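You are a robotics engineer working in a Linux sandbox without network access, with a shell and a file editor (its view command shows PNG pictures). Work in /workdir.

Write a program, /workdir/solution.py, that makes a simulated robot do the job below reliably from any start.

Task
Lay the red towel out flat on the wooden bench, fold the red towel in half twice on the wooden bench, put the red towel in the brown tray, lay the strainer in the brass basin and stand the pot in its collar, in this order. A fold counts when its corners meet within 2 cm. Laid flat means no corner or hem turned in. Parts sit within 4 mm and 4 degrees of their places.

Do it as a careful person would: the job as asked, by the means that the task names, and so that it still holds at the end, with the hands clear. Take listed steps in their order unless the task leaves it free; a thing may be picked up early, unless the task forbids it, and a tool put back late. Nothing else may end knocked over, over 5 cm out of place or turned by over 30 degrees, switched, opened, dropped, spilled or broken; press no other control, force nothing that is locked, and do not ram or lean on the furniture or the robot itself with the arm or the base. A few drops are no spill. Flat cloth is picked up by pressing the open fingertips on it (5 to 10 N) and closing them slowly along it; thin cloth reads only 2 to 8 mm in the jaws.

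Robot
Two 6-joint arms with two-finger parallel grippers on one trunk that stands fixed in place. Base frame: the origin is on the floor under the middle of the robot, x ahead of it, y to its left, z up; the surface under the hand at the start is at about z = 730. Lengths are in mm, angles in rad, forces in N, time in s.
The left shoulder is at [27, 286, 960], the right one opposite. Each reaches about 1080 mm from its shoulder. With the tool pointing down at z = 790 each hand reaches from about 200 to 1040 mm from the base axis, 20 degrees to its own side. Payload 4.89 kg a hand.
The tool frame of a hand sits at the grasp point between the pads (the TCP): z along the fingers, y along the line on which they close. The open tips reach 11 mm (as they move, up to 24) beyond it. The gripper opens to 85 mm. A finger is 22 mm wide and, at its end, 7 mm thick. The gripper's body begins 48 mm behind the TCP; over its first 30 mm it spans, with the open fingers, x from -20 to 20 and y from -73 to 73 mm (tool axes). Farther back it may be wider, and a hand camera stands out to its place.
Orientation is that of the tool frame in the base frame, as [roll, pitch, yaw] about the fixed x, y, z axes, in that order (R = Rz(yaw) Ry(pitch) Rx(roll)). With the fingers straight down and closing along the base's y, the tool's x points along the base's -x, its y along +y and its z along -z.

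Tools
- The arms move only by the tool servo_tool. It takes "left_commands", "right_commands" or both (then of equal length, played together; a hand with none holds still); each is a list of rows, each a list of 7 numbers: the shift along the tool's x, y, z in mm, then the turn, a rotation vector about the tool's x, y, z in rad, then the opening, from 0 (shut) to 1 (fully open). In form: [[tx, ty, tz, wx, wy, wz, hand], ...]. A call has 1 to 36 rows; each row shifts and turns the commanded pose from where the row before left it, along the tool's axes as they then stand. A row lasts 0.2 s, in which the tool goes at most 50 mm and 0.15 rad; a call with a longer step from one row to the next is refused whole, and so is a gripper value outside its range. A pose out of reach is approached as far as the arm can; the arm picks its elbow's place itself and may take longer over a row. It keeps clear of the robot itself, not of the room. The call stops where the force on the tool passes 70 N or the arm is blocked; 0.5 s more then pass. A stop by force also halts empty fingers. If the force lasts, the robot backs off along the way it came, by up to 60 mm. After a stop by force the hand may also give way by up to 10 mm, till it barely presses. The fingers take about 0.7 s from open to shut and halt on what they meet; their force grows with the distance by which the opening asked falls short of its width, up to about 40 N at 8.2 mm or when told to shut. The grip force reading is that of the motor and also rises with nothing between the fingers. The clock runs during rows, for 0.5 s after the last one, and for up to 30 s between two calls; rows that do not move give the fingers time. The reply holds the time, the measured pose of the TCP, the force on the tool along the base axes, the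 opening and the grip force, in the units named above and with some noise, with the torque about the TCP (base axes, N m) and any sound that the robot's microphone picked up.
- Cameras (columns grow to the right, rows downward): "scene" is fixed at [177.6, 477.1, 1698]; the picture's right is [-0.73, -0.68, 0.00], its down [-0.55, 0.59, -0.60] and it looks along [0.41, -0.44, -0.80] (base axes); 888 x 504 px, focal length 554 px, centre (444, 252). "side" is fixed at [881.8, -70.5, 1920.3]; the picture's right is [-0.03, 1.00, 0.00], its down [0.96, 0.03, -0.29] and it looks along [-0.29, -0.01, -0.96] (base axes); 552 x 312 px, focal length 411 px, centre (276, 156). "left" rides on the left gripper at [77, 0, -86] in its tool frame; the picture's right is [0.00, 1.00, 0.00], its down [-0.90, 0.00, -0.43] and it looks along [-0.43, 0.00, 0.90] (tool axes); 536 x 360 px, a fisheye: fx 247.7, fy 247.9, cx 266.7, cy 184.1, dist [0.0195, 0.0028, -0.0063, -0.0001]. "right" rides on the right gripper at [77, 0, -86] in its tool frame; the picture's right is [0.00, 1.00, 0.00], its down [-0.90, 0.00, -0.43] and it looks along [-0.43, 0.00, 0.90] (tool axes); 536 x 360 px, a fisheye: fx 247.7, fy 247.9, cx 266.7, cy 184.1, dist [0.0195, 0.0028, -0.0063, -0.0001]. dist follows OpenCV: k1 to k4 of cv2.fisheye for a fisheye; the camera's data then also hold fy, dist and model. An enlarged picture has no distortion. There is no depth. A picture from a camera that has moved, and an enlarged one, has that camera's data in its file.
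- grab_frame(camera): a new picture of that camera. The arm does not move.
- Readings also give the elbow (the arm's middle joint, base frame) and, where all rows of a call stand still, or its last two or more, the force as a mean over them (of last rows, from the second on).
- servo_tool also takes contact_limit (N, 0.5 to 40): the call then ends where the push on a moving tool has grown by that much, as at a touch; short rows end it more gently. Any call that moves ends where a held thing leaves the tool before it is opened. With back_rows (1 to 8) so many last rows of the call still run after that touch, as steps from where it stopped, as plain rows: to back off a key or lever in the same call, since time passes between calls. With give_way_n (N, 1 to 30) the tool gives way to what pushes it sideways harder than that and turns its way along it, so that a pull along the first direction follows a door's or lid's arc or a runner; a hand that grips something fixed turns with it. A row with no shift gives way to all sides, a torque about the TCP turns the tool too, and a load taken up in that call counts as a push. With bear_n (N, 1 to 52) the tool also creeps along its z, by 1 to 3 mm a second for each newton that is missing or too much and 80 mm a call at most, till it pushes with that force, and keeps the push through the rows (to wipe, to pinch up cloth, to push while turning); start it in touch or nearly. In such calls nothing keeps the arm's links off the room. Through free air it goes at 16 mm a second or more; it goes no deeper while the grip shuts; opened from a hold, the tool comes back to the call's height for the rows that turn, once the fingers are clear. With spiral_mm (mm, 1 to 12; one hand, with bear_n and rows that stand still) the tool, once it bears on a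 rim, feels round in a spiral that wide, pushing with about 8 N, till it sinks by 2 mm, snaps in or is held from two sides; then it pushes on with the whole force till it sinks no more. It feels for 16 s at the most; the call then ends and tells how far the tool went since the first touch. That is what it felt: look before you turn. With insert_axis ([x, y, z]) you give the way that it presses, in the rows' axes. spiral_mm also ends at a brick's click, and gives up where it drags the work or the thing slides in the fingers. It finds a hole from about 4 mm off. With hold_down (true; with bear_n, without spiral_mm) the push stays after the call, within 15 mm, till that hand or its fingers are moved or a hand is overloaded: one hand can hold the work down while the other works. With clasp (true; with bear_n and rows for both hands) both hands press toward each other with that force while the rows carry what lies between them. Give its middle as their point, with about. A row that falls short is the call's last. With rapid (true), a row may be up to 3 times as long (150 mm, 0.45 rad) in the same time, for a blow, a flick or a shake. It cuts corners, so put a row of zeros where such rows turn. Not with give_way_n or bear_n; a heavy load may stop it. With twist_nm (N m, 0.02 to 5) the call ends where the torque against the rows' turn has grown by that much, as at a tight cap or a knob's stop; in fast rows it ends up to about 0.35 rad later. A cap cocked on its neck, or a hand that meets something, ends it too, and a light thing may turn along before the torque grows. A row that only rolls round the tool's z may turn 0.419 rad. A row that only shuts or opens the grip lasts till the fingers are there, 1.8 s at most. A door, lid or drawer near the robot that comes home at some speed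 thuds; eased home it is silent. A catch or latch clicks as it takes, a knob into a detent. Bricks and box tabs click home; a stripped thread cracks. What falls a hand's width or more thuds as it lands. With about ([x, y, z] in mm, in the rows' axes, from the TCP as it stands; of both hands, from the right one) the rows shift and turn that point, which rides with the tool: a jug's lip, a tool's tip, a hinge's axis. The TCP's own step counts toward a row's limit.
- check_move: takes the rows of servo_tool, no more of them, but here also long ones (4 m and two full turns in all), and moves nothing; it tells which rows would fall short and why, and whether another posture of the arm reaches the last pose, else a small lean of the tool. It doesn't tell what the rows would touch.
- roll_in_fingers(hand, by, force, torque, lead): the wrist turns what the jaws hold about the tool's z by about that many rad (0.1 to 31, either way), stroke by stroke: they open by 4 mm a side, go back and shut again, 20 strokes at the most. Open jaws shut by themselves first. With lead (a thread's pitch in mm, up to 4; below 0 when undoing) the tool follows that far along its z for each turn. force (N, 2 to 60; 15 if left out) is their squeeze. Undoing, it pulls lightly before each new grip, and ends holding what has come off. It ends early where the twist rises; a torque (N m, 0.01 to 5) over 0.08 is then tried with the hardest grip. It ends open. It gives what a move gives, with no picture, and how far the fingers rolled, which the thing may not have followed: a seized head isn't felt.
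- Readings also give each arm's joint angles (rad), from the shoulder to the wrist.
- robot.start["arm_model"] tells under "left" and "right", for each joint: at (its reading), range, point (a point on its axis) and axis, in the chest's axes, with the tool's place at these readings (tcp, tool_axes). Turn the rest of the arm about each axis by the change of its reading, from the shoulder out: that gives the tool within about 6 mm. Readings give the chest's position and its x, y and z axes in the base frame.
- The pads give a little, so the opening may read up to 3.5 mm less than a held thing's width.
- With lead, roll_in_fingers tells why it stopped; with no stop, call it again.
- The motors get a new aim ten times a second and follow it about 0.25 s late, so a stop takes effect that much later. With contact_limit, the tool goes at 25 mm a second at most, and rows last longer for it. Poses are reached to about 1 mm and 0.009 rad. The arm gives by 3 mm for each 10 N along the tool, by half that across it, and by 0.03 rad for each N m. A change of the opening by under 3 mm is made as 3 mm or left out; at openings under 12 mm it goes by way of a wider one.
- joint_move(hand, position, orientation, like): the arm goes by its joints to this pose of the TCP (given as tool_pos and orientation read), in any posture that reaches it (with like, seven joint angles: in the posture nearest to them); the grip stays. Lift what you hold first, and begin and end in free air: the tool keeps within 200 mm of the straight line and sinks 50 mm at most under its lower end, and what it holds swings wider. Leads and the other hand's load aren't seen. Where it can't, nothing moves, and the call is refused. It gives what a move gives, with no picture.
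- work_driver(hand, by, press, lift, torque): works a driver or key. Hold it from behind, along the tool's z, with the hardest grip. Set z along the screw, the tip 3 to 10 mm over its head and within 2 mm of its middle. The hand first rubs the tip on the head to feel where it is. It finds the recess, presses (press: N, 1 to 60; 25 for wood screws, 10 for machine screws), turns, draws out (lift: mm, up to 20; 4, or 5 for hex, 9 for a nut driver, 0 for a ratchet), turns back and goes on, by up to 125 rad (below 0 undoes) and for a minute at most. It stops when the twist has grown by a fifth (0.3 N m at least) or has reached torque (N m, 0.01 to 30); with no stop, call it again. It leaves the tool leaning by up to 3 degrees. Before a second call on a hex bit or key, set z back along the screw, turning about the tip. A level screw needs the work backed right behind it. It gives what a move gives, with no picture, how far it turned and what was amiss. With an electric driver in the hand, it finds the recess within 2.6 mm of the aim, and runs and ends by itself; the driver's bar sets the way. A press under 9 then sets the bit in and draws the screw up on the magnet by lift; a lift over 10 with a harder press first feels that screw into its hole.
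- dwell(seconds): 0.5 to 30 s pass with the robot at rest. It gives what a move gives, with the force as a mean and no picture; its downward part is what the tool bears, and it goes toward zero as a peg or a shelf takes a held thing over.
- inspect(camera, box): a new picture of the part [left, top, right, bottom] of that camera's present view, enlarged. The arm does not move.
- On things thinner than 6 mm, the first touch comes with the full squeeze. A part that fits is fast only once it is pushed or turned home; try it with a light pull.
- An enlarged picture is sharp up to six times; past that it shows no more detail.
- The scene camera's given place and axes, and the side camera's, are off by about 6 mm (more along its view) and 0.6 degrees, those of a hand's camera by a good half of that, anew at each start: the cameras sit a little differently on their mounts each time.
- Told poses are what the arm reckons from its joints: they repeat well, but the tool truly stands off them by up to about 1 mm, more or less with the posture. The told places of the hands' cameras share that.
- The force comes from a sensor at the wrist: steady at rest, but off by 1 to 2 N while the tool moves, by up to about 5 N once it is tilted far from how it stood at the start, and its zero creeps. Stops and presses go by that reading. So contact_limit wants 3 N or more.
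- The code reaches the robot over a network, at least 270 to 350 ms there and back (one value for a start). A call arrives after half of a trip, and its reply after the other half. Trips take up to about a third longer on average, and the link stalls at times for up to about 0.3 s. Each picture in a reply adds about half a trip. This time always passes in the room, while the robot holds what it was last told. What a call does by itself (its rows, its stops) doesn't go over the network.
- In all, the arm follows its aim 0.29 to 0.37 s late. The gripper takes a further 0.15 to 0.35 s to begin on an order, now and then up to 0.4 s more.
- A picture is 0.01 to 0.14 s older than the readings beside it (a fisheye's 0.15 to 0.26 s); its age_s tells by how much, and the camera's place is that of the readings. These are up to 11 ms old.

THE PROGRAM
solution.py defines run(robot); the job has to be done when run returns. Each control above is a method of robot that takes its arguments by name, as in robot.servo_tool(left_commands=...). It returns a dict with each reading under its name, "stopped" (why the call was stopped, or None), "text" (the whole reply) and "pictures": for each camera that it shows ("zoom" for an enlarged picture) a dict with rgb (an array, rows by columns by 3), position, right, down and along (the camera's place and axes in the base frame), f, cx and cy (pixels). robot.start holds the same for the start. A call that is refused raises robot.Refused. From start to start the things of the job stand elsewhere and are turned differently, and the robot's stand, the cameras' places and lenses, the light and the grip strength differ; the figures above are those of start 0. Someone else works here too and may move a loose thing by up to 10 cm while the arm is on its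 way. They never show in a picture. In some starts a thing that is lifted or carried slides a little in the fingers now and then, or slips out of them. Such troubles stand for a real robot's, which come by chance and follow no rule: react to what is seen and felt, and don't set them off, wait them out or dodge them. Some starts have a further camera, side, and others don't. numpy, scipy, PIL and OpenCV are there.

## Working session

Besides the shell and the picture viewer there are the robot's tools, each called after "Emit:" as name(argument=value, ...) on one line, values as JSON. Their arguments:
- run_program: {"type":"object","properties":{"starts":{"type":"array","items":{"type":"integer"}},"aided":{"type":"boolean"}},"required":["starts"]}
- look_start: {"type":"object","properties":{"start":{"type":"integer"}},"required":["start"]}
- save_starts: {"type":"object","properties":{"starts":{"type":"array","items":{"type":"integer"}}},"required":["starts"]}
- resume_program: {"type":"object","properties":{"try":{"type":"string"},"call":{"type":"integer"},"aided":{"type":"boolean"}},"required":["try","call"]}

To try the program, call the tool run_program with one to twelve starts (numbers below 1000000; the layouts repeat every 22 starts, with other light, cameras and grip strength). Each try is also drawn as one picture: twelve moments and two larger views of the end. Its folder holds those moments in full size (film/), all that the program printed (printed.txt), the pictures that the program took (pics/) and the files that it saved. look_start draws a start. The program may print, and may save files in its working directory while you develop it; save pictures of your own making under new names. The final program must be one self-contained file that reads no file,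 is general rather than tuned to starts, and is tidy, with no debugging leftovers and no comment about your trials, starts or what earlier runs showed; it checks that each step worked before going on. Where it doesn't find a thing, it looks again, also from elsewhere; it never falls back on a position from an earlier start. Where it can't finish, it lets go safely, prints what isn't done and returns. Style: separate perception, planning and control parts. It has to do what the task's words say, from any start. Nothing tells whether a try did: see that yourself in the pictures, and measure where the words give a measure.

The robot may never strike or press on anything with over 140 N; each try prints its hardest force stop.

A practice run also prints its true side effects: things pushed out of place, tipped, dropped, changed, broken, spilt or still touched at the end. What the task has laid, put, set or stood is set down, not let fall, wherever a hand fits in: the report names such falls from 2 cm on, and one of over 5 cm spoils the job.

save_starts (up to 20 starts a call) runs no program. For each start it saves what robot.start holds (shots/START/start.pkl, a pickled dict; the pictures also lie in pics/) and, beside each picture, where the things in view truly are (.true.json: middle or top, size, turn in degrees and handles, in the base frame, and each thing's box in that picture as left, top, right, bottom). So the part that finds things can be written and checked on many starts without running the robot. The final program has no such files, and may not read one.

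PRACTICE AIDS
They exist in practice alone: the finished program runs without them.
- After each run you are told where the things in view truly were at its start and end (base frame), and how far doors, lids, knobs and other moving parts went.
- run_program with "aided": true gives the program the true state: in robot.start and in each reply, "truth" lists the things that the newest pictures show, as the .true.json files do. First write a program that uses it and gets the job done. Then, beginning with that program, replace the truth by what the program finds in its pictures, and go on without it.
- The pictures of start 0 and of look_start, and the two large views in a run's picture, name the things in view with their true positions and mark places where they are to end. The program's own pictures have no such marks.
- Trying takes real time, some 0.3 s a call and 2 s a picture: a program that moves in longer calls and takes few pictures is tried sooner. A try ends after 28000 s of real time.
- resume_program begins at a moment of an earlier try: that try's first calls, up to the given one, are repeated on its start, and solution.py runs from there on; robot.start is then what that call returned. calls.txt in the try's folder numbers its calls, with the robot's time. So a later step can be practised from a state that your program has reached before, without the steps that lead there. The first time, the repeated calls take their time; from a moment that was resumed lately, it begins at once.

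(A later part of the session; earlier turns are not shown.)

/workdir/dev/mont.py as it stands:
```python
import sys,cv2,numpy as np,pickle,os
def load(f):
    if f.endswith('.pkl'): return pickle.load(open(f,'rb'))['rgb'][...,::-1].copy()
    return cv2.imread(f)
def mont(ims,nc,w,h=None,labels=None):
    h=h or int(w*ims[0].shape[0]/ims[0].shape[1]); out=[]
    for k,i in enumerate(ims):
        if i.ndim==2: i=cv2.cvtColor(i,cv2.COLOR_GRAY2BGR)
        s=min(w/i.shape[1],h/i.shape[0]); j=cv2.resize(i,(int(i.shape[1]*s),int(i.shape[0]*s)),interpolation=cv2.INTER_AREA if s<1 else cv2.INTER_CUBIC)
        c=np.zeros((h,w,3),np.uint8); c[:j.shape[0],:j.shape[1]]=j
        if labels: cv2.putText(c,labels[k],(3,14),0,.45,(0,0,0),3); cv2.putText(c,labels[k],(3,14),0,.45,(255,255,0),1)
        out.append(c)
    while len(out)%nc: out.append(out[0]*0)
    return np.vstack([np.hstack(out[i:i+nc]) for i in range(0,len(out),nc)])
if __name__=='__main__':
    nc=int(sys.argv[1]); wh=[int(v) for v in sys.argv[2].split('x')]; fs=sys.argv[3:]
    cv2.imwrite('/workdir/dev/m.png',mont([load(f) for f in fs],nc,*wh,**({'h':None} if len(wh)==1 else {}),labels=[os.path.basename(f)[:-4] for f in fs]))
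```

```bash
cd /workdir && cat > dev/lib.py <<'E'
import time, pickle
from dataclasses import dataclass, replace, field
import cv2
import numpy as np
from scipy import ndimage, optimize
from scipy.spatial.transform import Rotation

BENCH_Z = 730.0
HANDS = ('left', 'right')
TIP = 24.0
FULL_GAP = 85.0
DOWN = np.diag([-1.0, 1.0, -1.0])

def unit(v):
    v = np.asarray(v, float)
    return v / max(np.linalg.norm(v), 1e-9)
def perp(v): return np.array([-v[1], v[0]])
def heading(v): return float(np.arctan2(v[1], v[0]))
def direction(a): return np.array([np.cos(a), np.sin(a)])
def wrap(a, period=2*np.pi): return (a + period/2) % period - period/2
def dist(a, b): return float(np.linalg.norm(np.asarray(a, float) - b))

@dataclass(frozen=True)
class Pose:
    xy: np.ndarray
    h: float
    yaw: float = 0.0
    lean: tuple = (0.0, 0.0)
    gap: float = FULL_GAP
    def but(self, **k): return replace(self, **k)
    def vector(self): return np.array([*self.xy, self.h, self.yaw, *self.lean, self.gap], float)
    @staticmethod
    def of(v): return Pose(np.array(v[:2]), v[2], v[3], np.array(v[4:6]), v[6])
    def axes(self):
        return (Rotation.from_rotvec([self.lean[1], -self.lean[0], 0]) * Rotation.from_euler('z', self.yaw)).as_matrix() @ DOWN
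    def tcp(self): return np.array([*self.xy, BENCH_Z + self.h]) - TIP * self.axes()[:, 2]

class Arms:
    def __init__(s, robot):
        s.robot = robot; s.reply = robot.start; s.t0 = time.time(); s.truth = {}; s.n = 0
        s.gap = {h: (min(FULL_GAP, robot.start[h+'_finger_gap']) if robot.start[h+'_grip_force'] < 5 else 0) for h in HANDS}
        s.note(robot.start)
    def note(s, o):
        if 'left_tool_pos' in o: s.reply = o
        for t in o.get('truth') or []: s.truth[t['name']] = t
        return o
    def pose(s, h):
        axes = Rotation.from_euler('xyz', s.reply[h+'_orientation']).as_matrix()
        z = axes[:, 2]
        lean = unit(z[:2]) * np.arccos(np.clip(-z[2], -1, 1))
        flat = Rotation.from_rotvec([-lean[1], lean[0], 0]).as_matrix() @ axes @ DOWN
        tip = np.array(s.reply[h+'_tool_pos']) + TIP*z
        return Pose(tip[:2], tip[2]-BENCH_Z, heading(flat[:2, 0]), lean, s.gap[h])
    def opening(s, h): return s.reply[h+'_finger_gap']
    def force(s, h): return np.array(s.reply.get(h+'_mean force', s.reply[h+'_wrist_force']))
    def rows(s, legs):
        hands = [h for h in HANDS if any(h in l for l in legs)]
        now = {h: s.pose(h) for h in hands}; rows = {h: [] for h in hands}
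        for leg in legs:
            goal = {h: leg.get(h, now[h]) for h in hands}
            n = leg.get('rows', 1)
            for h in hands:
                d = goal[h].vector() - now[h].vector()
                n = max(n, np.linalg.norm(d[:3]) / leg.get('step', 44), (abs(d[3]) + np.hypot(*d[4:6])) / 0.14)
            n = int(np.ceil(n))
            for h in hands:
                way = [Pose.of(v) for v in np.linspace(now[h].vector(), goal[h].vector(), n+1)]
                for a, b in zip(way, way[1:]):
                    R = a.axes()
                    rows[h].append([float(v) for v in (*(R.T @ (b.tcp()-a.tcp())), *Rotation.from_matrix(R.T @ b.axes()).as_rotvec(), np.clip(b.gap/FULL_GAP, 0, 1))])
            now = goal
        return rows
    def go(s, *legs, **kw):
        rows = s.rows(legs); n = len(next(iter(rows.values())))
        for i in range(0, n, 36):
            o = s.note(s.robot.servo_tool(**{h+'_commands': r[i:i+36] for h, r in rows.items()}, **kw))
            for h, r in rows.items(): s.gap[h] = r[i:i+36][-1][6]*FULL_GAP
            print(f"[{time.time()-s.t0:.0f}] t={o['time']}", *[f"{h[0]} {np.round(s.pose(h).vector()[:3],1).tolist()} F{np.round(s.force(h),1).tolist()} g{o[h+'_finger_gap']}" for h in rows], (o["stopped"] or "")[:110])
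            if o['stopped']: return o['stopped']
    def pic(s, cam, box=None, tag=''):
        o = s.note(s.robot.grab_frame(camera=cam) if box is None else s.robot.inspect(camera=cam, box=[int(v) for v in box]))
        p = o['pictures'][cam if box is None else 'zoom']; s.n += 1
        pickle.dump(dict(p, truth=dict(s.truth), state={k: v for k, v in s.reply.items() if k not in ('pictures','truth')}), open(f'p{s.n:03d}_{cam}_{tag}.pkl', 'wb'))
        t = s.truth.get('red towel', {})
        print(f"pic {s.n} {cam} {tag}", np.array(t.get('own_corners', []), int).tolist(), t.get('lies_open'), t.get('top_z'))
        return p

def project(p, X):
    d = np.asarray(X, float) - p['position']
    x, y, z = d @ p['right'], d @ p['down'], d @ p['along']
    if p.get('model') == 'fisheye':
        r = np.hypot(x, y) + 1e-9; th = np.arctan2(r, z); k = p['dist']
        td = th*(1+k[0]*th**2+k[1]*th**4+k[2]*th**6+k[3]*th**8)
        return np.stack([p['cx']+p['f']*td*x/r, p['cy']+p['fy']*td*y/r], -1)
    return np.stack([p['cx']+p['f']*x/z, p['cy']+p.get('fy', p['f'])*y/z], -1)

def tip_short(gap):
    return TIP - float(np.interp(gap, [0, 20, 40, 60, 85], [24, 23.5, 22, 18.5, 11]))

def yaw_for(closing, near=0.0):
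    return near + wrap(heading(closing) - np.pi/2 - near, np.pi)

def eye_pose(target, height=520, yaw=0.0):
    tilt = 0.12
    back = direction(yaw)
    pose = Pose(np.zeros(2), 0, yaw, -back*tilt)
    cam = pose.tcp() + pose.axes() @ [77, 0, -86]
    return pose.but(xy=np.asarray(target, float)[:2]-cam[:2], h=height-(cam[2]-BENCH_Z))

def pinch(a, grips, gap=60, f=8, n=12, h0=70):
    P = {h: Pose(np.array(xy[:2], float), h0, yaw, gap=gap) for h, (xy, yaw) in grips.items()}
    a.go(P, dict({h: p.but(h=6-tip_short(gap)) for h, p in P.items()}, step=25))
    a.go(dict({h: a.pose(h) for h in P}, rows=4), dict({h: a.pose(h).but(gap=0) for h in P}, rows=n), bear_n=f)
    return {h: p.but(gap=0) for h, p in P.items()}
E
cat > dev/e3.py <<'E'
def run(robot):
    a = Arms(robot); T = a.truth
    bx, by, _ = T['wooden bench']['top']; W = np.array([bx-130, by+300.])
    park = {'left': Pose(np.array([W[0]-50, W[1]+380]), 300), 'right': Pose(np.array([W[0]-50, W[1]-380]), 300)}
    corners = lambda: np.array(T['red towel']['own_corners'])
    def look(tag, hand='right', c=W):
        other = 'left' if hand == 'right' else 'right'
        a.go({other: park[other], hand: eye_pose(c, 560)})
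        a.pic(hand, [137, 0, 397, 230], tag)
    c = np.array(T['red towel']['centre']); K = corners(); i = np.argmax(np.linalg.norm(K[:, :2]-c[:2], axis=1) - 3*(K[:, 2]-731))
    u = unit(c[:2]-K[i, :2])
    a.go({'right': park['right']})
    P = pinch(a, {'left': (K[i, :2]+u*8, yaw_for(u))})['left']
    top = Pose(W+[0, -250], 520, 0, gap=0)
    a.go({'left': P.but(h=200)}, {'left': top}, {'left': top, 'rows': 3})
    a.pic('left', None, 'hang')
    a.go({'left': top.but(h=440), 'step': 30}, {'left': top.but(xy=W+[0, 230], h=30), 'step': 35}, {'left': top.but(xy=W+[0, 250], h=6), 'step': 20}, {'left': top.but(xy=W+[0, 250], h=6, gap=60), 'rows': 4}, {'left': top.but(xy=W+[0, 280], h=80, gap=60)})
    look('kite')
    K = corners(); A, C = K[i, :2], K[(i+2) % 4, :2]; u = unit(A-C)
    def two(kl, kr, ul, ur, L, hang):
        P = pinch(a, {'left': (kl+ul*5, yaw_for(ul)), 'right': (kr+ur*5, yaw_for(ur))})
        def both(x, h, w, **k): return dict({'left': Pose(W+[x, w/2], h, 0, gap=k.get('gap', 0)), 'right': Pose(W+[x, -w/2], h, 0, gap=k.pop('gap', 0))}, **k)
        a.go({h: p.but(h=80) for h, p in P.items()}, both(hang/2+30, hang+60, L-110))
        a.go(both(hang/2+30, hang+60, L-30, step=5), contact_limit=3)
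        w = dist(a.pose('left').xy, a.pose('right').xy); print('span', w); w -= 8
        a.pic('scene', None, 'held')
        a.go(both(hang/2+30, hang-10, w, step=30), both(-hang/2+30, 40, w, step=30), both(-hang/2, 6, w, step=20), both(-hang/2, 6, w, gap=60, rows=4), both(-hang/2, 80, w+60, gap=60))
    two(A, C, -u, u, 500, 250)
    look('tri')
    K = corners()[:, :2]; c = np.array(T['red towel']['centre'])[:2]
    pairs = [(p % 4, q % 4) for p in (i, i+2) for q in (i+1, i+3)]
    p, q = min(pairs, key=lambda t: abs(dist(K[t[0]], K[t[1]])-400))
    if K[p, 1] < K[q, 1]: p, q = q, p
    ins = lambda j: unit(unit(K[(j+1) % 4]-K[j]) + unit(K[(j+3) % 4]-K[j]))
    two(K[p], K[q], ins(p), ins(q), 400, 300)
    look('flat')
E
cat dev/lib.py dev/e3.py > solution.py
```

```text
(no output)
```

Emit:
run_program(starts=[1,2,3], aided=true)

```text
start 1: the program ran to its end; ended at 89 s after 24 calls; force stops 0; side effects: none; picture: runs/005_start1/film.png
truly, at the start (base frame, mm): red towel middle [614.0, 176.0, 750.0], its own corners [[720.0, 119.0, 731.0], [576.0, 183.0, 731.0], [566.0, 117.0, 733.0], [693.0, 232.0, 731.0]], 21% lying open; wooden bench top [728.0, -270.0, 730.0], turned 90.0 degrees; towel tray top [455.0, -458.0, 735.0], turned -96.0 degrees; brass basin middle [698.0, -500.0, 755.0], turned -78.0 degrees; brass strainer middle [824.0, -709.0, 744.0], turned -58.0 degrees; brass water pot middle [838.0, -556.0, 783.0], turned -78.0 degrees; brown tray middle [455.0, -458.0, 741.0], turned -96.0 degrees
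truly, at the end (base frame, mm): red towel middle [529.0, 101.0, 738.0], its own corners [[755.0, 120.0, 732.0], [437.0, -94.0, 736.0], [415.0, 163.0, 737.0], [541.0, 175.0, 731.0]], 57% lying open; wooden bench top [728.0, -270.0, 730.0], turned 90.0 degrees; towel tray top [455.0, -458.0, 735.0], turned -96.0 degrees; brass basin middle [698.0, -500.0, 755.0], turned -78.0 degrees; brass strainer middle [824.0, -709.0, 744.0], turned -58.0 degrees; brass water pot middle [838.0, -556.0, 783.0], turned -78.0 degrees
 121.8, 0.8] F[0.4, 0.0, -0.2] g60.0 
[29] t=14.3 l [713.6, 121.9, 2.9] F[-1.7, 0.3, 8.4] g6.4 
[47] t=18.9 l [629.9, -122.4, 425.9] F[0.4, -0.4, -0.3] g2.8 
pic 1 left hang [[639, -132, 1151], [713, -93, 805], [616, -126, 731], [555, -61, 985]] 0.09 1174.0
[54] t=20.6 l [627.8, -126.1, 425.6] F[-0.1, 0.1, -1.0] g2.8 
[62] t=24.8 l [548.2, 409.9, 299.6] F[0.2, -0.5, 0.2] g85.1 r [658.7, 23.2, 439.9] F[0.2, 0.7, 0.1] g85.1 
pic 2 right kite [[666, 93, 744], [714, -104, 731], [605, -145, 731], [558, -29, 731]] 0.26 807.0
[67] t=28.9 l [664.6, 86.9, 1.4] F[-0.4, -0.3, 0.0] g60.5 r [604.8, -140.1, 0.7] F[0.3, 0.6, 1.5] g60.5 
[106] t=40.2 l [665.0, 86.3, 1.7] F[-0.6, -2.5, 8.1] g6.0 r [605.7, -139.2, 2.6] F[1.3, 2.0, 8.0] g7.1 
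[123] t=43.6 l [749.5, 207.5, 309.0] F[-2.1, -40.7, 0.6] g8.1 r [752.4, -151.0, 307.7] F[2.1, 40.4, -0.2] g8.1 
[130] t=44.9 l [749.4, 208.4, 309.9] F[-0.1, -0.4, 0.0] g0.0 r [752.8, -152.9, 307.9] F[-0.1, -0.2, 0.1] g4.8 stopped in row 3 (left hand): the force on the tool changed by as much as was asked; the commanded pose now li
span 361.27130758564505
pic 3 scene held [[712, -78, 764], [767, -123, 766], [746, -152, 1044], [776, -206, 918]] 0.12 1063.0
[154] t=51.9 l [473.6, 237.7, 79.6] F[0.4, -0.3, -0.4] g60.5 r [473.3, -176.0, 78.4] F[0.1, 0.2, -0.4] g60.0 
[157] t=56.1 l [545.0, 409.1, 300.6] F[0.5, -0.5, -0.4] g83.5 r [658.0, 26.9, 436.2] F[-0.3, 0.1, 0.4] g84.9 
pic 4 right tri [[638, -127, 731], [692, -181, 731], [462, -151, 758], [530, -237, 731]] 0.27 778.0
[164] t=60.9 l [465.5, -152.6, 0.4] F[0.1, 0.3, 2.4] g60.5 r [689.0, -178.2, 0.5] F[0.3, -0.1, 0.4] g60.0 
[215] t=72.1 l [466.6, -153.8, 4.0] F[1.1, -1.6, 8.2] g7.1 r [688.3, -177.7, 1.9] F[-2.8, 0.6, 8.3] g2.1 
[233] t=76.1 l [778.9, 168.8, 353.4] F[-1.0, -20.6, -0.4] g8.7 r [778.9, -105.0, 356.5] F[1.0, 21.1, -0.9] g2.8 
[239] t=77.8 l [779.6, 178.1, 354.3] F[-0.6, -9.7, 0.1] g3.7 r [777.9, -114.1, 357.9] F[0.8, 10.1, 0.0] g2.1 stopped in row 4 (left hand): the force on the tool changed by as much as was asked; the commanded pose now li
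span 292.1533512697575
pic 5 scene held [[824, 130, 802], [773, -114, 1101], [760, 173, 1082], [746, 194, 927]] 0.16 1111.0
[267] t=85.3 l [448.8, 206.7, 78.5] F[0.4, -0.7, -0.7] g60.7 r [450.2, -155.0, 78.2] F[0.5, 0.2, -0.2] g59.6 
[270] t=88.8 l [548.0, 408.8, 300.8] F[0.4, -0.3, -0.4] g85.1 r [657.3, 28.5, 434.3] F[-0.1, 0.2, 0.0] g82.8 
pic 6 right flat [[755, 120, 732], [437, -94, 736], [415, 163, 737], [541, 175, 731]] 0.57 772.0

start 2: the program ran to its end; ended at 120 s after 27 calls; force stops 0; side effects: none; picture: runs/005_start2/film.png
truly, at the start (base frame, mm): red towel middle [581.0, 140.0, 752.0], its own corners [[664.0, 48.0, 731.0], [549.0, 151.0, 733.0], [505.0, 90.0, 731.0], [643.0, 190.0, 731.0]], 20% lying open; wooden bench top [678.0, -270.0, 730.0], turned 90.0 degrees; towel tray top [416.0, -580.0, 735.0], turned -85.0 degrees; brass basin middle [656.0, -464.0, 755.0], turned -90.0 degrees; brass strainer middle [655.0, -636.0, 744.0], turned -90.0 degrees; brass water pot middle [812.0, -636.0, 783.0], turned -158.0 degrees; brown tray middle [416.0, -580.0, 741.0], turned -85.0 degrees
truly, at the end (base frame, mm): red towel middle [570.0, -154.0, 746.0], its own corners [[738.0, -235.0, 731.0], [393.0, -166.0, 752.0], [631.0, -59.0, 731.0], [582.0, -159.0, 731.0]], 28% lying open; wooden bench top [678.0, -270.0, 730.0], turned 90.0 degrees; towel tray top [416.0, -580.0, 735.0], turned -85.0 degrees; brass basin middle [656.0, -464.0, 755.0], turned -90.0 degrees; brass strainer middle [655.0, -636.0, 744.0], turned -90.0 degrees; brass water pot middle [812.0, -636.0, 783.0], turned -158.0 degrees
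595, -211, 731], [626, -96, 1005]] 0.1 1185.0
[47] t=22.9 l [565.8, -168.5, 443.1] F[0.1, 0.4, -0.2] g1.2 
[57] t=27.8 l [499.0, 408.4, 299.3] F[0.0, 0.0, -0.1] g85.2 r [611.0, 30.5, 441.7] F[0.0, 0.0, -0.5] g85.2 
pic 2 right kite [[678, -88, 774], [584, -134, 731], [599, -214, 731], [610, -63, 735]] 0.18 808.0
[67] t=33.3 l [673.5, -93.0, 1.7] F[-0.1, -0.3, 4.0] g60.9 r [602.8, -209.5, 2.1] F[1.0, -0.3, 6.2] g59.7 
[110] t=44.3 l [673.0, -94.6, 3.2] F[-2.0, -3.3, 8.0] g3.9 r [603.5, -207.4, 5.1] F[3.8, 4.2, 8.3] g3.3 
[129] t=47.6 l [701.2, 226.8, 307.5] F[0.3, 0.4, 0.3] g0.0 r [704.6, -165.0, 305.7] F[0.1, 0.4, -0.8] g2.7 stopped in row 11 (left hand): the held thing left the tool; the commanded pose is now the measured one
[141] t=51.3 l [702.5, 264.2, 310.4] F[0.2, -0.4, 0.8] g0.0 r [702.3, -205.8, 309.8] F[0.5, 0.4, -0.8] g2.7 
span 470.0276205319641
pic 3 scene held [[680, -179, 761], [698, -217, 777], [728, -222, 1031], [649, -174, 893]] 0.08 1067.0
[167] t=58.4 l [422.6, 291.8, 80.1] F[0.1, -0.2, -0.3] g60.0 r [424.6, -231.8, 77.8] F[0.4, 0.2, -0.4] g60.0 
[170] t=61.8 l [498.5, 410.3, 299.3] F[-0.9, -0.6, 0.2] g84.9 r [613.1, 29.5, 442.2] F[0.1, -0.1, 0.0] g83.1 
pic 4 right tri [[651, -142, 731], [635, -217, 731], [458, -186, 745], [495, -196, 731]] 0.28 764.0
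[175] t=67.0 l [464.7, -149.8, 84.5] F[0.1, 0.2, 0.6] g61.5 r [631.0, -212.0, 69.0] F[0.6, 0.0, -0.4] g59.1 
[207] t=78.8 l [464.7, -149.8, 5.0] F[-0.1, -0.2, 1.5] g0.0 r [631.6, -212.0, 2.5] F[-0.2, -0.3, 4.4] g0.9 
[212] t=80.2 l [463.9, -158.1, 22.1] F[0.0, 0.0, 0.0] g0.0 r [631.5, -213.1, 37.5] F[0.5, 0.5, -0.2] g0.9 
[235] t=88.4 l [547.4, -40.3, 130.1] F[-0.3, -0.3, 0.4] g0.0 r [662.8, -194.8, 138.4] F[0.2, 0.2, -0.8] g0.9 
[258] t=96.6 l [631.7, 77.2, 237.5] F[-0.4, 0.2, 0.4] g0.0 r [693.5, -175.8, 239.3] F[0.3, 0.3, -0.2] g0.3 
[279] t=104.8 l [715.4, 194.9, 345.5] F[0.0, -0.4, 0.4] g0.0 r [724.8, -158.4, 339.9] F[0.0, -0.1, -0.9] g0.3 
[284] t=107.0 l [729.2, 213.8, 362.9] F[-0.1, 0.3, 0.0] g0.0 r [729.6, -154.7, 356.8] F[1.1, 0.5, -0.9] g0.3 
span 368.479859065218
pic 5 scene held [[795, -249, 731], [726, -166, 1077], [774, -133, 824], [641, -148, 734]] 0.15 1088.0
[307] t=116.0 l [398.3, 243.1, 80.0] F[0.3, -0.3, 0.4] g60.0 r [398.1, -182.0, 80.6] F[0.1, 0.6, -0.4] g60.3 
[310] t=119.4 l [498.9, 409.3, 299.7] F[0.0, -0.5, 0.3] g85.2 r [612.2, 29.5, 441.5] F[0.3, -0.4, 0.3] g85.2 
pic 6 right flat [[738, -235, 731], [393, -166, 752], [631, -59, 731], [582, -159, 731]] 0.28 784.0

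start 3: the program ran to its end; ended at 79 s after 24 calls; force stops 0; side effects: none; picture: runs/005_start3/film.png
truly, at the start (base frame, mm): red towel middle [548.0, 148.0, 754.0], its own corners [[661.0, 100.0, 731.0], [511.0, 152.0, 732.0], [493.0, 77.0, 731.0], [599.0, 225.0, 731.0]], 20% lying open; wooden bench top [678.0, -270.0, 730.0], turned 90.0 degrees; towel tray top [410.0, -521.0, 735.0], turned -92.0 degrees; brass basin middle [643.0, -453.0, 755.0], turned -80.0 degrees; brass strainer middle [672.0, -623.0, 744.0], turned -80.0 degrees; brass water pot middle [804.0, -517.0, 783.0], turned -36.0 degrees; brown tray middle [410.0, -521.0, 741.0], turned -92.0 degrees
truly, at the end (base frame, mm): red towel middle [428.0, -6.0, 741.0], its own corners [[397.0, 212.0, 743.0], [397.0, -139.0, 741.0], [416.0, -115.0, 751.0], [592.0, 59.0, 731.0]], 38% lying open; wooden bench top [678.0, -270.0, 730.0], turned 90.0 degrees; towel tray top [410.0, -521.0, 735.0], turned -92.0 degrees; brass basin middle [643.0, -453.0, 755.0], turned -80.0 degrees; brass strainer middle [672.0, -623.0, 744.0], turned -80.0 degrees; brass water pot middle [804.0, -517.0, 783.0], turned -36.0 degrees
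 [653.4, 102.8, 1.0] F[0.2, 0.0, 0.7] g60.5 
[28] t=15.9 l [653.5, 102.6, 2.7] F[-1.4, 1.4, 8.2] g2.0 
[42] t=20.0 l [566.8, -155.6, 453.6] F[0.2, 0.5, 0.3] g2.0 
pic 1 left hang [[604, -188, 1180], [585, -108, 789], [645, -164, 731], [599, -94, 993]] 0.1 1198.0
[47] t=21.6 l [562.3, -164.6, 449.9] F[0.1, 0.1, -0.4] g2.0 
[55] t=25.8 l [496.9, 409.3, 299.5] F[-0.2, -0.8, 0.3] g85.1 r [612.4, 28.9, 442.5] F[-0.6, -0.4, 0.1] g85.1 
pic 2 right kite [[708, -66, 732], [570, -134, 732], [621, -206, 733], [605, -65, 731]] 0.24 815.0
[62] t=31.2 l [703.3, -69.6, -0.6] F[-0.2, 0.3, 0.4] g61.6 r [622.8, -202.4, 0.8] F[-0.5, -0.4, 0.2] g59.2 
[88] t=39.1 l [703.5, -70.6, -0.2] F[-1.0, 0.9, 8.4] g0.9 r [623.6, -202.1, 3.9] F[-1.6, -1.3, 8.6] g7.9 
[100] t=42.3 l [702.3, 225.1, 307.4] F[0.2, -1.1, 0.3] g0.4 r [703.4, -164.0, 306.6] F[-0.2, 1.0, -1.5] g3.3 
[107] t=44.3 l [702.6, 238.9, 309.6] F[-0.1, -3.2, 0.3] g0.4 r [702.7, -179.2, 307.9] F[-0.2, 2.8, -1.0] g3.3 stopped in row 6 (right hand): the force on the tool changed by as much as was asked; the commanded pose now l
span 418.0718245587876
pic 3 scene held [[701, 241, 1035], [738, -115, 872], [717, -184, 1037], [693, 34, 863]] 0.14 1067.0
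[119] t=47.1 l [622.3, 235.8, 174.7] F[0.2, 0.5, 0.3] g0.0 r [623.9, -175.3, 175.5] F[-0.7, -0.5, -0.6] g2.9 stopped in row 7 (left hand): the held thing left the tool; the commanded pose is now the measured one
[126] t=49.9 l [497.8, 409.6, 299.9] F[-0.2, 0.0, -0.1] g85.1 r [610.8, 29.5, 441.7] F[-0.4, -0.4, 0.1] g85.1 
pic 4 right tri [[612, 85, 731], [665, -142, 731], [657, -118, 740], [640, -65, 731]] 0.22 786.0
[132] t=54.0 l [611.7, 81.0, -0.4] F[-0.4, -0.1, 0.7] g60.1 r [663.3, -136.1, 1.1] F[-0.8, -1.2, 2.9] g60.5 
[157] t=61.4 l [612.3, 79.7, 3.7] F[0.2, -2.5, 8.6] g5.5 r [663.5, -136.3, 4.5] F[-0.6, 1.6, 8.2] g2.9 
[171] t=64.5 l [727.3, 172.7, 356.7] F[0.2, 0.4, -0.3] g2.0 r [726.0, -112.9, 356.8] F[-0.4, 0.0, -0.8] g2.9 
[179] t=67.3 l [728.7, 214.7, 360.0] F[0.2, 0.1, 0.1] g2.0 r [728.6, -155.4, 359.7] F[-0.6, 0.0, -0.7] g2.9 
span 370.07158474641597
pic 5 scene held [[737, 215, 1098], [727, -154, 1084], [742, -129, 1082], [701, 68, 878]] 0.24 1115.0
[205] t=75.3 l [398.6, 243.5, 79.6] F[-0.3, -0.1, 0.3] g60.1 r [398.6, -182.8, 79.9] F[-0.9, 0.0, 0.0] g60.7 
[207] t=78.7 l [499.5, 410.2, 299.6] F[-0.1, 0.3, -0.3] g85.1 r [611.2, 31.0, 441.0] F[-0.6, -0.2, -0.8] g83.2 
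pic 6 right flat [[397, 212, 743], [397, -139, 741], [416, -115, 751], [592, 59, 731]] 0.38 777.0
```

```bash
cd /workdir; ds=$(ls -d runs/* | tail -3); python3 dev/mont.py 6 330x330 $(for d in $ds; do ls $d/p0*.pkl; done)
```

```text
(no output)
```

View /workdir/dev/m.png

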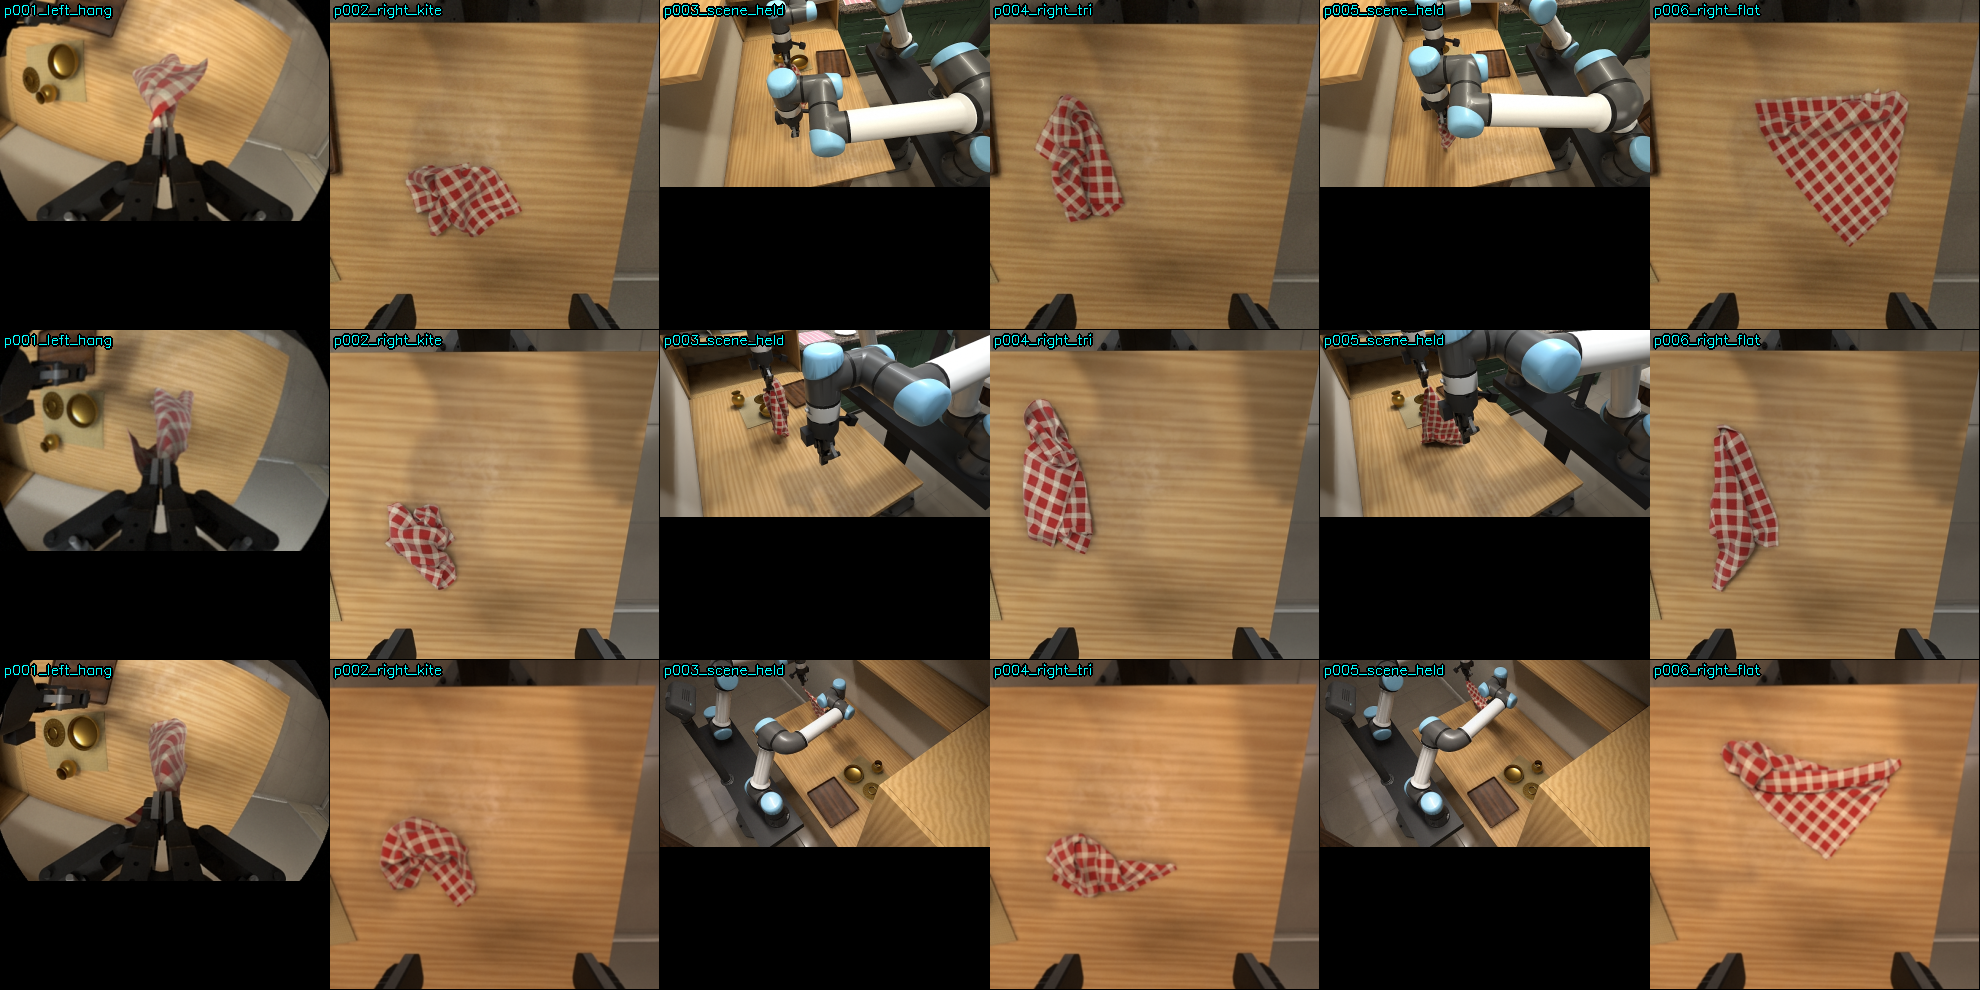

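```bash
cd /workdir/runs; for d in 005*; do head -9 $d/printed.txt | cut -c1-200; done; cat 005_start1/calls.txt | head -10; cat 005_start1/pics/*zoom.json | head -c 600
```

```text
[1] t=1.4 r [547.5, -350.0, 299.7] F[0.4, 0.3, 0.2] g85.1 
[4] t=4.6 l [713.5, 121.8, 0.8] F[0.4, 0.0, -0.2] g60.0 
[29] t=14.3 l [713.6, 121.9, 2.9] F[-1.7, 0.3, 8.4] g6.4 
[47] t=18.9 l [629.9, -122.4, 425.9] F[0.4, -0.4, -0.3] g2.8 
pic 1 left hang [[639, -132, 1151], [713, -93, 805], [616, -126, 731], [555, -61, 985]] 0.09 1174.0
[54] t=20.6 l [627.8, -126.1, 425.6] F[-0.1, 0.1, -1.0] g2.8 
[62] t=24.8 l [548.2, 409.9, 299.6] F[0.2, -0.5, 0.2] g85.1 r [658.7, 23.2, 439.9] F[0.2, 0.7, 0.1] g85.1 
pic 2 right kite [[666, 93, 744], [714, -104, 731], [605, -145, 731], [558, -29, 731]] 0.26 807.0
[67] t=28.9 l [664.6, 86.9, 1.4] F[-0.4, -0.3, 0.0] g60.5 r [604.8, -140.1, 0.7] F[0.3, 0.6, 1.5] g60.5 
[2] t=2.9 r [497.6, -349.9, 300.4] F[1.1, 0.2, -0.1] g85.2 
[4] t=5.7 l [658.4, 54.1, 0.4] F[-0.3, -0.1, 1.5] g60.0 
[30] t=17.3 l [658.2, 54.1, 2.6] F[-1.4, 1.3, 8.1] g4.5 
[42] t=21.2 l [570.5, -160.2, 446.0] F[0.3, 0.8, 0.9] g1.2 
pic 1 left hang [[556, -204, 1127], [592, -80, 771], [595, -211, 731], [626, -96, 1005]] 0.1 1185.0
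[47] t=22.9 l [565.8, -168.5, 443.1] F[0.1, 0.4, -0.2] g1.2 
[57] t=27.8 l [499.0, 408.4, 299.3] F[0.0, 0.0, -0.1] g85.2 r [611.0, 30.5, 441.7] F[0.0, 0.0, -0.5] g85.2 
pic 2 right kite [[678, -88, 774], [584, -134, 731], [599, -214, 731], [610, -63, 735]] 0.18 808.0
[67] t=33.3 l [673.5, -93.0, 1.7] F[-0.1, -0.3, 4.0] g60.9 r [602.8, -209.5, 2.1] F[1.0, -0.3, 6.2] g59.7 
[1] t=2.7 r [497.7, -349.9, 299.4] F[0.1, -0.5, -0.3] g85.1 
[4] t=6.1 l [653.4, 102.8, 1.0] F[0.2, 0.0, 0.7] g60.5 
[28] t=15.9 l [653.5, 102.6, 2.7] F[-1.4, 1.4, 8.2] g2.0 
[42] t=20.0 l [566.8, -155.6, 453.6] F[0.2, 0.5, 0.3] g2.0 
pic 1 left hang [[604, -188, 1180], [585, -108, 789], [645, -164, 731], [599, -94, 993]] 0.1 1198.0
[47] t=21.6 l [562.3, -164.6, 449.9] F[0.1, 0.1, -0.4] g2.0 
[55] t=25.8 l [496.9, 409.3, 299.5] F[-0.2, -0.8, 0.3] g85.1 r [612.4, 28.9, 442.5] F[-0.6, -0.4, 0.1] g85.1 
pic 2 right kite [[708, -66, 732], [570, -134, 732], [621, -206, 733], [605, -65, 731]] 0.24 815.0
[62] t=31.2 l [703.3, -69.6, -0.6] F[-0.2, 0.3, 0.4] g61.6 r [622.8, -202.4, 0.8] F[-0.5, -0.4, 0.2] g59.2 
1 1.4 s servo_tool
2 4.6 s servo_tool
3 14.3 s servo_tool
4 18.9 s servo_tool
5 19.1 s grab_frame
6 20.6 s servo_tool
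7 24.8 s servo_tool
8 25.0 s inspect
9 28.9 s servo_tool
10 40.2 s servo_tool
{"position": [594.2, 23.1, 1288.7], "right": [0.0015, 1.0, 0.0008], "down": [0.9462, -0.0017, 0.3236], "along": [0.3236, 0.0003, -0.9462], "f": 371.1, "cx": 267.0, "cy": 419.4, "age_s": 0.222}{"position": [593.8, 26.5, 1285.3], "right": [0.0009, 1.0, 0.0005], "down": [0.9476, -0.0011, 0.3196], "along": [0.3196, 0.0003, -0.9476], "f": 371.1, "cx": 267.0, "cy": 419.4, "age_s": 0.217}{"position": [593.3, 28.3, 1283.3], "right": [0.001, 1.0, -0.0029], "down": [0.947, 0.0001, 0.3212], "along": [0.3212, -0.0029, -0.947], "f": 371.1, "cx": 267.0, "cy": 419.4, "age_s": 0.222}
```

```bash
cd /workdir && python3 - <<'E'
s=open('dev/lib.py').read()
s=s.replace('''(o["stopped"] or "")[:110])''','''extra(o))''')
s=s.replace('class Arms:','''def extra(o):
    return ' | '.join(l[:260] for l in o['text'].split('\\n') if not l.startswith(('left_', 'right_', 'time', 'chest', 'left joints', 'right joints', 'truth')))

class Arms:''')
open('dev/lib.py','w').write(s)
E
cat > dev/e4.py <<'E'
def run(robot):
    a = Arms(robot); T = a.truth
    bx, by, _ = T['wooden bench']['top']; W = np.array([bx-130, by+300.])
    def chk(tag, *legs):
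        rows = a.rows([dict(l, step=140) for l in legs])
        o = robot.check_move(**{h+'_commands': r for h, r in rows.items()})
        print(tag, {k: v for k, v in o.items() if k not in ('pictures', 'truth')})
    P = Pose(np.array([550, -100.]), 30, 0, gap=0)
    a.go({'right': P, 'left': Pose(np.array([500, 400.]), 300)})
    for g in (0, 10, 20, 30, 40, 50, 60, 70, 85):
        a.go({'right': P.but(h=8, gap=g), 'rows': 2}, {'right': P.but(h=4-tip_short(g), gap=g), 'rows': 2})
        a.go({'right': a.pose('right'), 'rows': 12}, bear_n=8)
    a.go({'right': P.but(h=60, gap=60)})
    for d in (300, 250, 200, 170, 140, 110):
        for ang in (0, 45, 90, 135, 180):
            rows = a.rows([{'left': Pose(P.xy+direction(np.radians(ang))*d+[0, 150], 60, 0, gap=60), 'step': 200}, {'left': Pose(P.xy+direction(np.radians(ang))*d, 60, 0, gap=60), 'step': 50}])
            o = robot.check_move(left_commands=rows['left']); print(d, ang, o['text'][:330].replace('\n', ' | '))
    a.go({'right': Pose(np.array([400, -500.]), 300)})
    chk('hi', {'left': Pose(np.array([600, -250.]), 520)})
    chk('hi', {'left': Pose(np.array([600, -150.]), 520)})
    chk('hi', {'left': Pose(np.array([600, -50.]), 520)})
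    a.go({'left': Pose(np.array([600, -250.]), 520)})
    print(a.reply['text'])
E
cat dev/lib.py dev/e4.py > solution.py
```

```text
(no output)
```

Emit:
run_program(starts=[1], aided=true)

```text
start 1: the program ran to its end; ended at 67 s after 55 calls; force stops 0; side effects: none; picture: runs/006_start1/film.png
truly, at the start (base frame, mm): red towel middle [614.0, 176.0, 750.0], its own corners [[720.0, 119.0, 731.0], [576.0, 183.0, 731.0], [566.0, 117.0, 733.0], [693.0, 232.0, 731.0]], 21% lying open; wooden bench top [728.0, -270.0, 730.0], turned 90.0 degrees; towel tray top [455.0, -458.0, 735.0], turned -96.0 degrees; brass basin middle [698.0, -500.0, 755.0], turned -78.0 degrees; brass strainer middle [824.0, -709.0, 744.0], turned -58.0 degrees; brass water pot middle [838.0, -556.0, 783.0], turned -78.0 degrees; brown tray middle [455.0, -458.0, 741.0], turned -96.0 degrees
truly, at the end (base frame, mm): red towel middle [614.0, 176.0, 750.0], its own corners [[720.0, 119.0, 731.0], [576.0, 183.0, 731.0], [566.0, 117.0, 733.0], [693.0, 232.0, 731.0]], 21% lying open; wooden bench top [728.0, -270.0, 730.0], turned 90.0 degrees; towel tray top [455.0, -458.0, 735.0], turned -96.0 degrees; brass basin middle [698.0, -500.0, 755.0], turned -78.0 degrees; brass strainer middle [824.0, -709.0, 744.0], turned -58.0 degrees; brass water pot middle [838.0, -556.0, 783.0], turned -78.0 degrees; brown tray middle [455.0, -458.0, 741.0], turned -96.0 degrees
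ery row is in reach
110 90 every row is in reach
110 135 every row is in reach
110 180 left hand would fall short: row 6 (row 6: the arm would meet the other arm; short by 45.0 mm and 0.0 rad; no clear posture reaches the last pose from here; it does with the tool turned by [-0.262, 0.0, 0.0] rad about the base axes)
[46] t=61.9 r [402.1, -500.4, 301.3] F[0.3, -0.5, 0.5] g84.9 
hi {'stopped': None, 'text': 'left hand would fall short: row 5 (row 5: joint 3 at its end (1 is at the shoulder); short by 138.0 mm and 0.0 rad; no clear posture reaches the last pose from here)', 'left hand would fall short': 'row 5 (row 5: joint 3 at its end (1 is at the shoulder); short by 138.0 mm and 0.0 rad; no clear posture reaches the last pose from here)'}
hi {'stopped': None, 'text': 'left hand would fall short: row 5 (row 5: joint 3 at its end (1 is at the shoulder); short by 66.0 mm and 0.0 rad; no clear posture reaches the last pose from here; it does with the tool turned by [-0.367, -0.367, 0.0] rad about the base axes)', 'left hand would fall short': 'row 5 (row 5: joint 3 at its end (1 is at the shoulder); short by 66.0 mm and 0.0 rad; no clear posture reaches the last pose from here; it does with the tool turned by [-0.367, -0.367, 0.0] rad about the base axes)'}
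hi {'stopped': None, 'text': 'every row is in reach', 'every row is in reach': ''}
[50] t=66.5 l [578.5, -122.2, 475.5] F[0.5, -0.3, 0.0] g85.1 left hand out of reach, approached as far as the arm can: row 13 (row 13: joint 3 at its end (1 is at the shoulder); short by 8.0 mm and 0.0 rad)
time: 66.5
left_tool_pos: [578.5, -122.2, 1229.5]
left_orientation: [-3.14, 0.002, 3.142]
left_wrist_force: [0.5, -0.3, 0.0]
left_ft_torque: [0.09, 0.07, -0.02]
left_finger_gap: 85.1
left_grip_force: 0.1
left_joint angles: [0.628, 0.885, 0.0, 0.021, 0.908, 1.571, 0.628]
left_elbow: [322.0, 221.0, 1229.2]
left hand out of reach, approached as far as the arm can: row 13 (row 13: joint 3 at its end (1 is at the shoulder); short by 8.0 mm and 0.0 rad)
right_tool_pos: [401.8, -500.1, 1055.4]
right_orientation: [-3.141, 0.004, -3.14]
right_wrist_force: [0.4, 0.0, 1.0]
right_ft_torque: [-0.01, 0.04, 0.0]
right_finger_gap: 84.9
right_grip_force: 0.1
right_joint angles: [-0.623, -0.398, 0.0, 2.108, 1.714, 1.569, -0.625]
right_elbow: [-70.0, -318.2, 1351.9]
left joints allow a turn about the tool's z of: [3.665, -2.443]
chest position: [0.1, -0.1, 960.1]
chest axes: [[1.0, -0.0001, 0.0], [0.0001, 1.0, -0.0001], [0.0, 0.0001, 1.0]]
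```

```bash
cd /workdir; d=$(ls -d runs/* | tail -1); head -56 $d/printed.txt | cut -c1-420
```

```text
[2] t=3.2 l [500.2, 399.1, 300.4] F[0.1, -0.8, 0.1] g85.1 r [549.0, -100.0, 29.9] F[0.2, 0.3, 0.5] g0.0 
[3] t=4.9 r [550.6, -100.8, 4.9] F[0.3, 0.2, 0.2] g0.0 
[5] t=8.2 r [550.3, -100.6, -0.3] F[-1.2, -0.4, 6.9] g0.0 
[7] t=10.0 r [550.3, -99.7, 1.6] F[0.0, 0.4, 0.0] g9.9 
[9] t=13.3 r [550.4, -99.7, -0.1] F[-1.2, -1.3, 7.7] g9.9 
[10] t=15.0 r [549.3, -100.1, 1.5] F[0.1, 0.8, -0.4] g20.0 
[13] t=18.3 r [549.5, -100.2, -0.1] F[-1.9, -0.8, 7.8] g20.0 
[14] t=20.0 r [550.0, -100.4, -0.2] F[0.4, 0.2, 0.0] g29.9 
[16] t=23.4 r [550.0, -100.2, -0.9] F[-1.4, -0.7, 7.7] g29.9 
[17] t=25.1 r [550.0, -100.1, -0.9] F[0.1, 0.1, 0.3] g40.0 
[20] t=28.5 r [549.9, -99.9, -1.8] F[-1.6, -1.1, 7.7] g40.0 
[21] t=30.3 r [549.9, -99.9, -2.3] F[-0.2, 0.2, 0.2] g49.9 
[23] t=33.6 r [550.0, -100.0, -3.3] F[-1.8, -0.4, 7.5] g50.4 
[25] t=35.4 r [549.9, -99.8, -4.7] F[0.4, -0.1, 0.4] g60.0 
[27] t=38.7 r [550.3, -99.6, -5.6] F[-1.6, -0.7, 7.8] g60.7 
[28] t=40.4 r [549.6, -100.5, -6.4] F[0.4, -0.1, 0.3] g70.4 
[30] t=43.8 r [549.7, -100.5, -8.4] F[-1.5, -0.3, 7.5] g71.5 
[32] t=45.5 r [549.9, -99.5, -11.9] F[0.1, 0.2, 0.3] g85.1 
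[34] t=48.8 r [549.9, -99.7, -13.4] F[-1.4, -0.3, 7.6] g85.6 
[35] t=50.1 r [550.2, -99.7, 57.2] F[-0.4, -0.5, -0.9] g60.7 
300 0 left hand would fall short: row 6 (row 6: joint 3 at its end (1 is at the shoulder); short by 41.0 mm and 0.0 rad; no clear posture reaches the last pose from here; it does with the tool turned by [0.0, -0.524, 0.0] rad about the base axes)
300 45 every row is in reach
300 90 every row is in reach
300 135 every row is in reach
300 180 every row is in reach
250 0 every row is in reach
250 45 every row is in reach
250 90 every row is in reach
250 135 every row is in reach
250 180 every row is in reach
200 0 every row is in reach
200 45 every row is in reach
200 90 every row is in reach
200 135 every row is in reach
200 180 every row is in reach
170 0 every row is in reach
170 45 every row is in reach
170 90 every row is in reach
170 135 every row is in reach
170 180 left hand would fall short: row 6 (row 6: the arm would meet the other arm; short by 17.0 mm and 0.0 rad; no clear posture reaches the last pose from here; it does with the tool turned by [-0.262, 0.0, 0.0] rad about the base axes)
140 0 left hand would fall short: row 6 (row 6: the arm would meet the other arm; short by 16.0 mm and 0.0 rad; no clear posture reaches the last pose from here; it does with the tool turned by [-0.262, 0.0, 0.0] rad about the base axes)
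140 45 every row is in reach
140 90 every row is in reach
140 135 every row is in reach
140 180 left hand would fall short: row 6 (row 6: the arm would meet the other arm; short by 34.0 mm and 0.0 rad; no clear posture reaches the last pose from here; it does with the tool turned by [-0.262, 0.0, 0.0] rad about the base axes)
110 0 left hand would fall short: row 6 (row 6: the arm would meet the other arm; short by 31.0 mm and 0.0 rad; no clear posture reaches the last pose from here; it does with the tool turned by [-0.262, 0.0, 0.0] rad about the base axes)
110 45 every row is in reach
110 90 every row is in reach
110 135 every row is in reach
110 180 left hand would fall short: row 6 (row 6: the arm would meet the other arm; short by 45.0 mm and 0.0 rad; no clear posture reaches the last pose from here; it does with the tool turned by [-0.262, 0.0, 0.0] rad about the base axes)
[46] t=61.9 r [402.1, -500.4, 301.3] F[0.3, -0.5, 0.5] g84.9 
hi {'stopped': None, 'text': 'left hand would fall short: row 5 (row 5: joint 3 at its end (1 is at the shoulder); short by 138.0 mm and 0.0 rad; no clear posture reaches the last pose from here)', 'left hand would fall short': 'row 5 (row 5: joint 3 at its end (1 is at the shoulder); short by 138.0 mm and 0.0 rad; no clear posture reaches the last pose from here)'}
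hi {'stopped': None, 'text': 'left hand would fall short: row 5 (row 5: joint 3 at its end (1 is at the shoulder); short by 66.0 mm and 0.0 rad; no clear posture reaches the last pose from here; it does with the tool turned by [-0.367, -0.367, 0.0] rad about the base axes)', 'left hand would fall short': 'row 5 (row 5: joint 3 at its end (1 is at the shoulder); short by 66.0 mm and 0.0 rad; no clear posture reaches t
hi {'stopped': None, 'text': 'every row is in reach', 'every row is in reach': ''}
[50] t=66.5 l [578.5, -122.2, 475.5] F[0.5, -0.3, 0.0] g85.1 left hand out of reach, approached as far as the arm can: row 13 (row 13: joint 3 at its end (1 is at the shoulder); short by 8.0 mm and 0.0 rad)
time: 66.5
```

```bash
cd /workdir && python3 - <<'E'
s=open('dev/lib.py').read()
s=s.replace("return TIP - float(np.interp(gap, [0, 20, 40, 60, 85], [24, 23.5, 22, 18.5, 11]))","return float(np.interp(gap, [0, 20, 30, 40, 50, 60, 70, 85], [0, 0.1, 0.8, 1.7, 3.2, 5.3, 7.9, 13.2]))")
# h is now the height of the real fingertips
s=s.replace("- TIP * self.axes()[:, 2]","- (TIP - tip_short(self.gap)) * self.axes()[:, 2]")
s=s.replace("+ TIP*z","+ (TIP - tip_short(s.gap[h]))*z")
s=s[:s.index('def pinch')]+'''def pinch(a, grips, gap=60, f=None, n=8, h0=60, depth=-0.5):
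    P = {h: Pose(np.array(xy[:2], float), h0, yaw, gap=gap) for h, (xy, yaw) in grips.items()}
    a.go(P, dict({h: p.but(h=8) for h, p in P.items()}, step=30))
    a.go(dict({h: p.but(h=depth) for h, p in P.items()}, step=5))
    if f: a.go(dict({h: a.pose(h).but(gap=0) for h in P}, rows=n), bear_n=f)
    else: a.go(dict({h: a.pose(h).but(gap=0) for h in P}, rows=n))
    return {h: p.but(gap=0) for h, p in P.items()}
'''
open('dev/lib.py','w').write(s)
E
cat > dev/e5.py <<'E'
def run(robot):
    a = Arms(robot); T = a.truth
    a.pic('right', [137, 20, 397, 250], 's')
    bx, by, _ = T['wooden bench']['top']; W = np.array([bx-170, by+280.])
    park = {'left': Pose(np.array([W[0]-50, W[1]+380]), 300), 'right': Pose(np.array([W[0]-50, W[1]-380]), 300)}
    corners = lambda: np.array(T['red towel']['own_corners'])
    def look(tag, hand='right', c=W):
        other = 'left' if hand == 'right' else 'right'
        a.go({other: park[other], hand: eye_pose(c, 500)})
        a.pic(hand, [157, 20, 377, 210], tag)
    def two(kl, kr, ul, ur, L, hang):
        P = pinch(a, {'left': (kl+ul*5, yaw_for(ul)), 'right': (kr+ur*5, yaw_for(ur))})
        def both(x, h, w, **k): return dict({'left': Pose(W+[x, w/2], h, 0, gap=k.get('gap', 0)), 'right': Pose(W+[x, -w/2], h, 0, gap=k.pop('gap', 0))}, **k)
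        a.go({h: p.but(h=80) for h, p in P.items()})
        a.pic('left', [167, 100, 367, 300], 'in'); a.pic('right', [167, 100, 367, 300], 'in')
        a.go(both(hang/2+30, hang+60, L-110))
        a.go(both(hang/2+30, hang+60, L-30, step=5), contact_limit=3)
        w = dist(a.pose('left').xy, a.pose('right').xy); print('span', w); w -= 12
        a.pic('left', None, 'held'); a.pic('right', None, 'held')
        a.go(both(hang/2+30, hang-10, w, step=30), both(-hang/2+30, 40, w, step=30), both(-hang/2+15, 6, w, step=20))
        a.pic('left', None, 'down'); a.pic('right', None, 'down')
        a.go(both(-hang/2+15, 6, w, gap=70, rows=4), both(-hang/2+15, 80, w+60, gap=70))
    K = corners()[:, :2]; p, q = 0, 1
    two(K[p], K[q], np.array([-1, 0.]), unit([.6, .8]), 400, 300)
    look('flat')
E
cat dev/lib.py dev/e5.py > solution.py
cat > dev/last.sh <<'E'
#!/bin/bash
# usage: last.sh N cols size
cd /workdir; ds=$(ls -d runs/* | tail -$1); python3 dev/mont.py $2 $3 $(for d in $ds; do ls $d/p0*${4}*.pkl; done); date
E
chmod +x dev/last.sh
```

```text
(no output)
```

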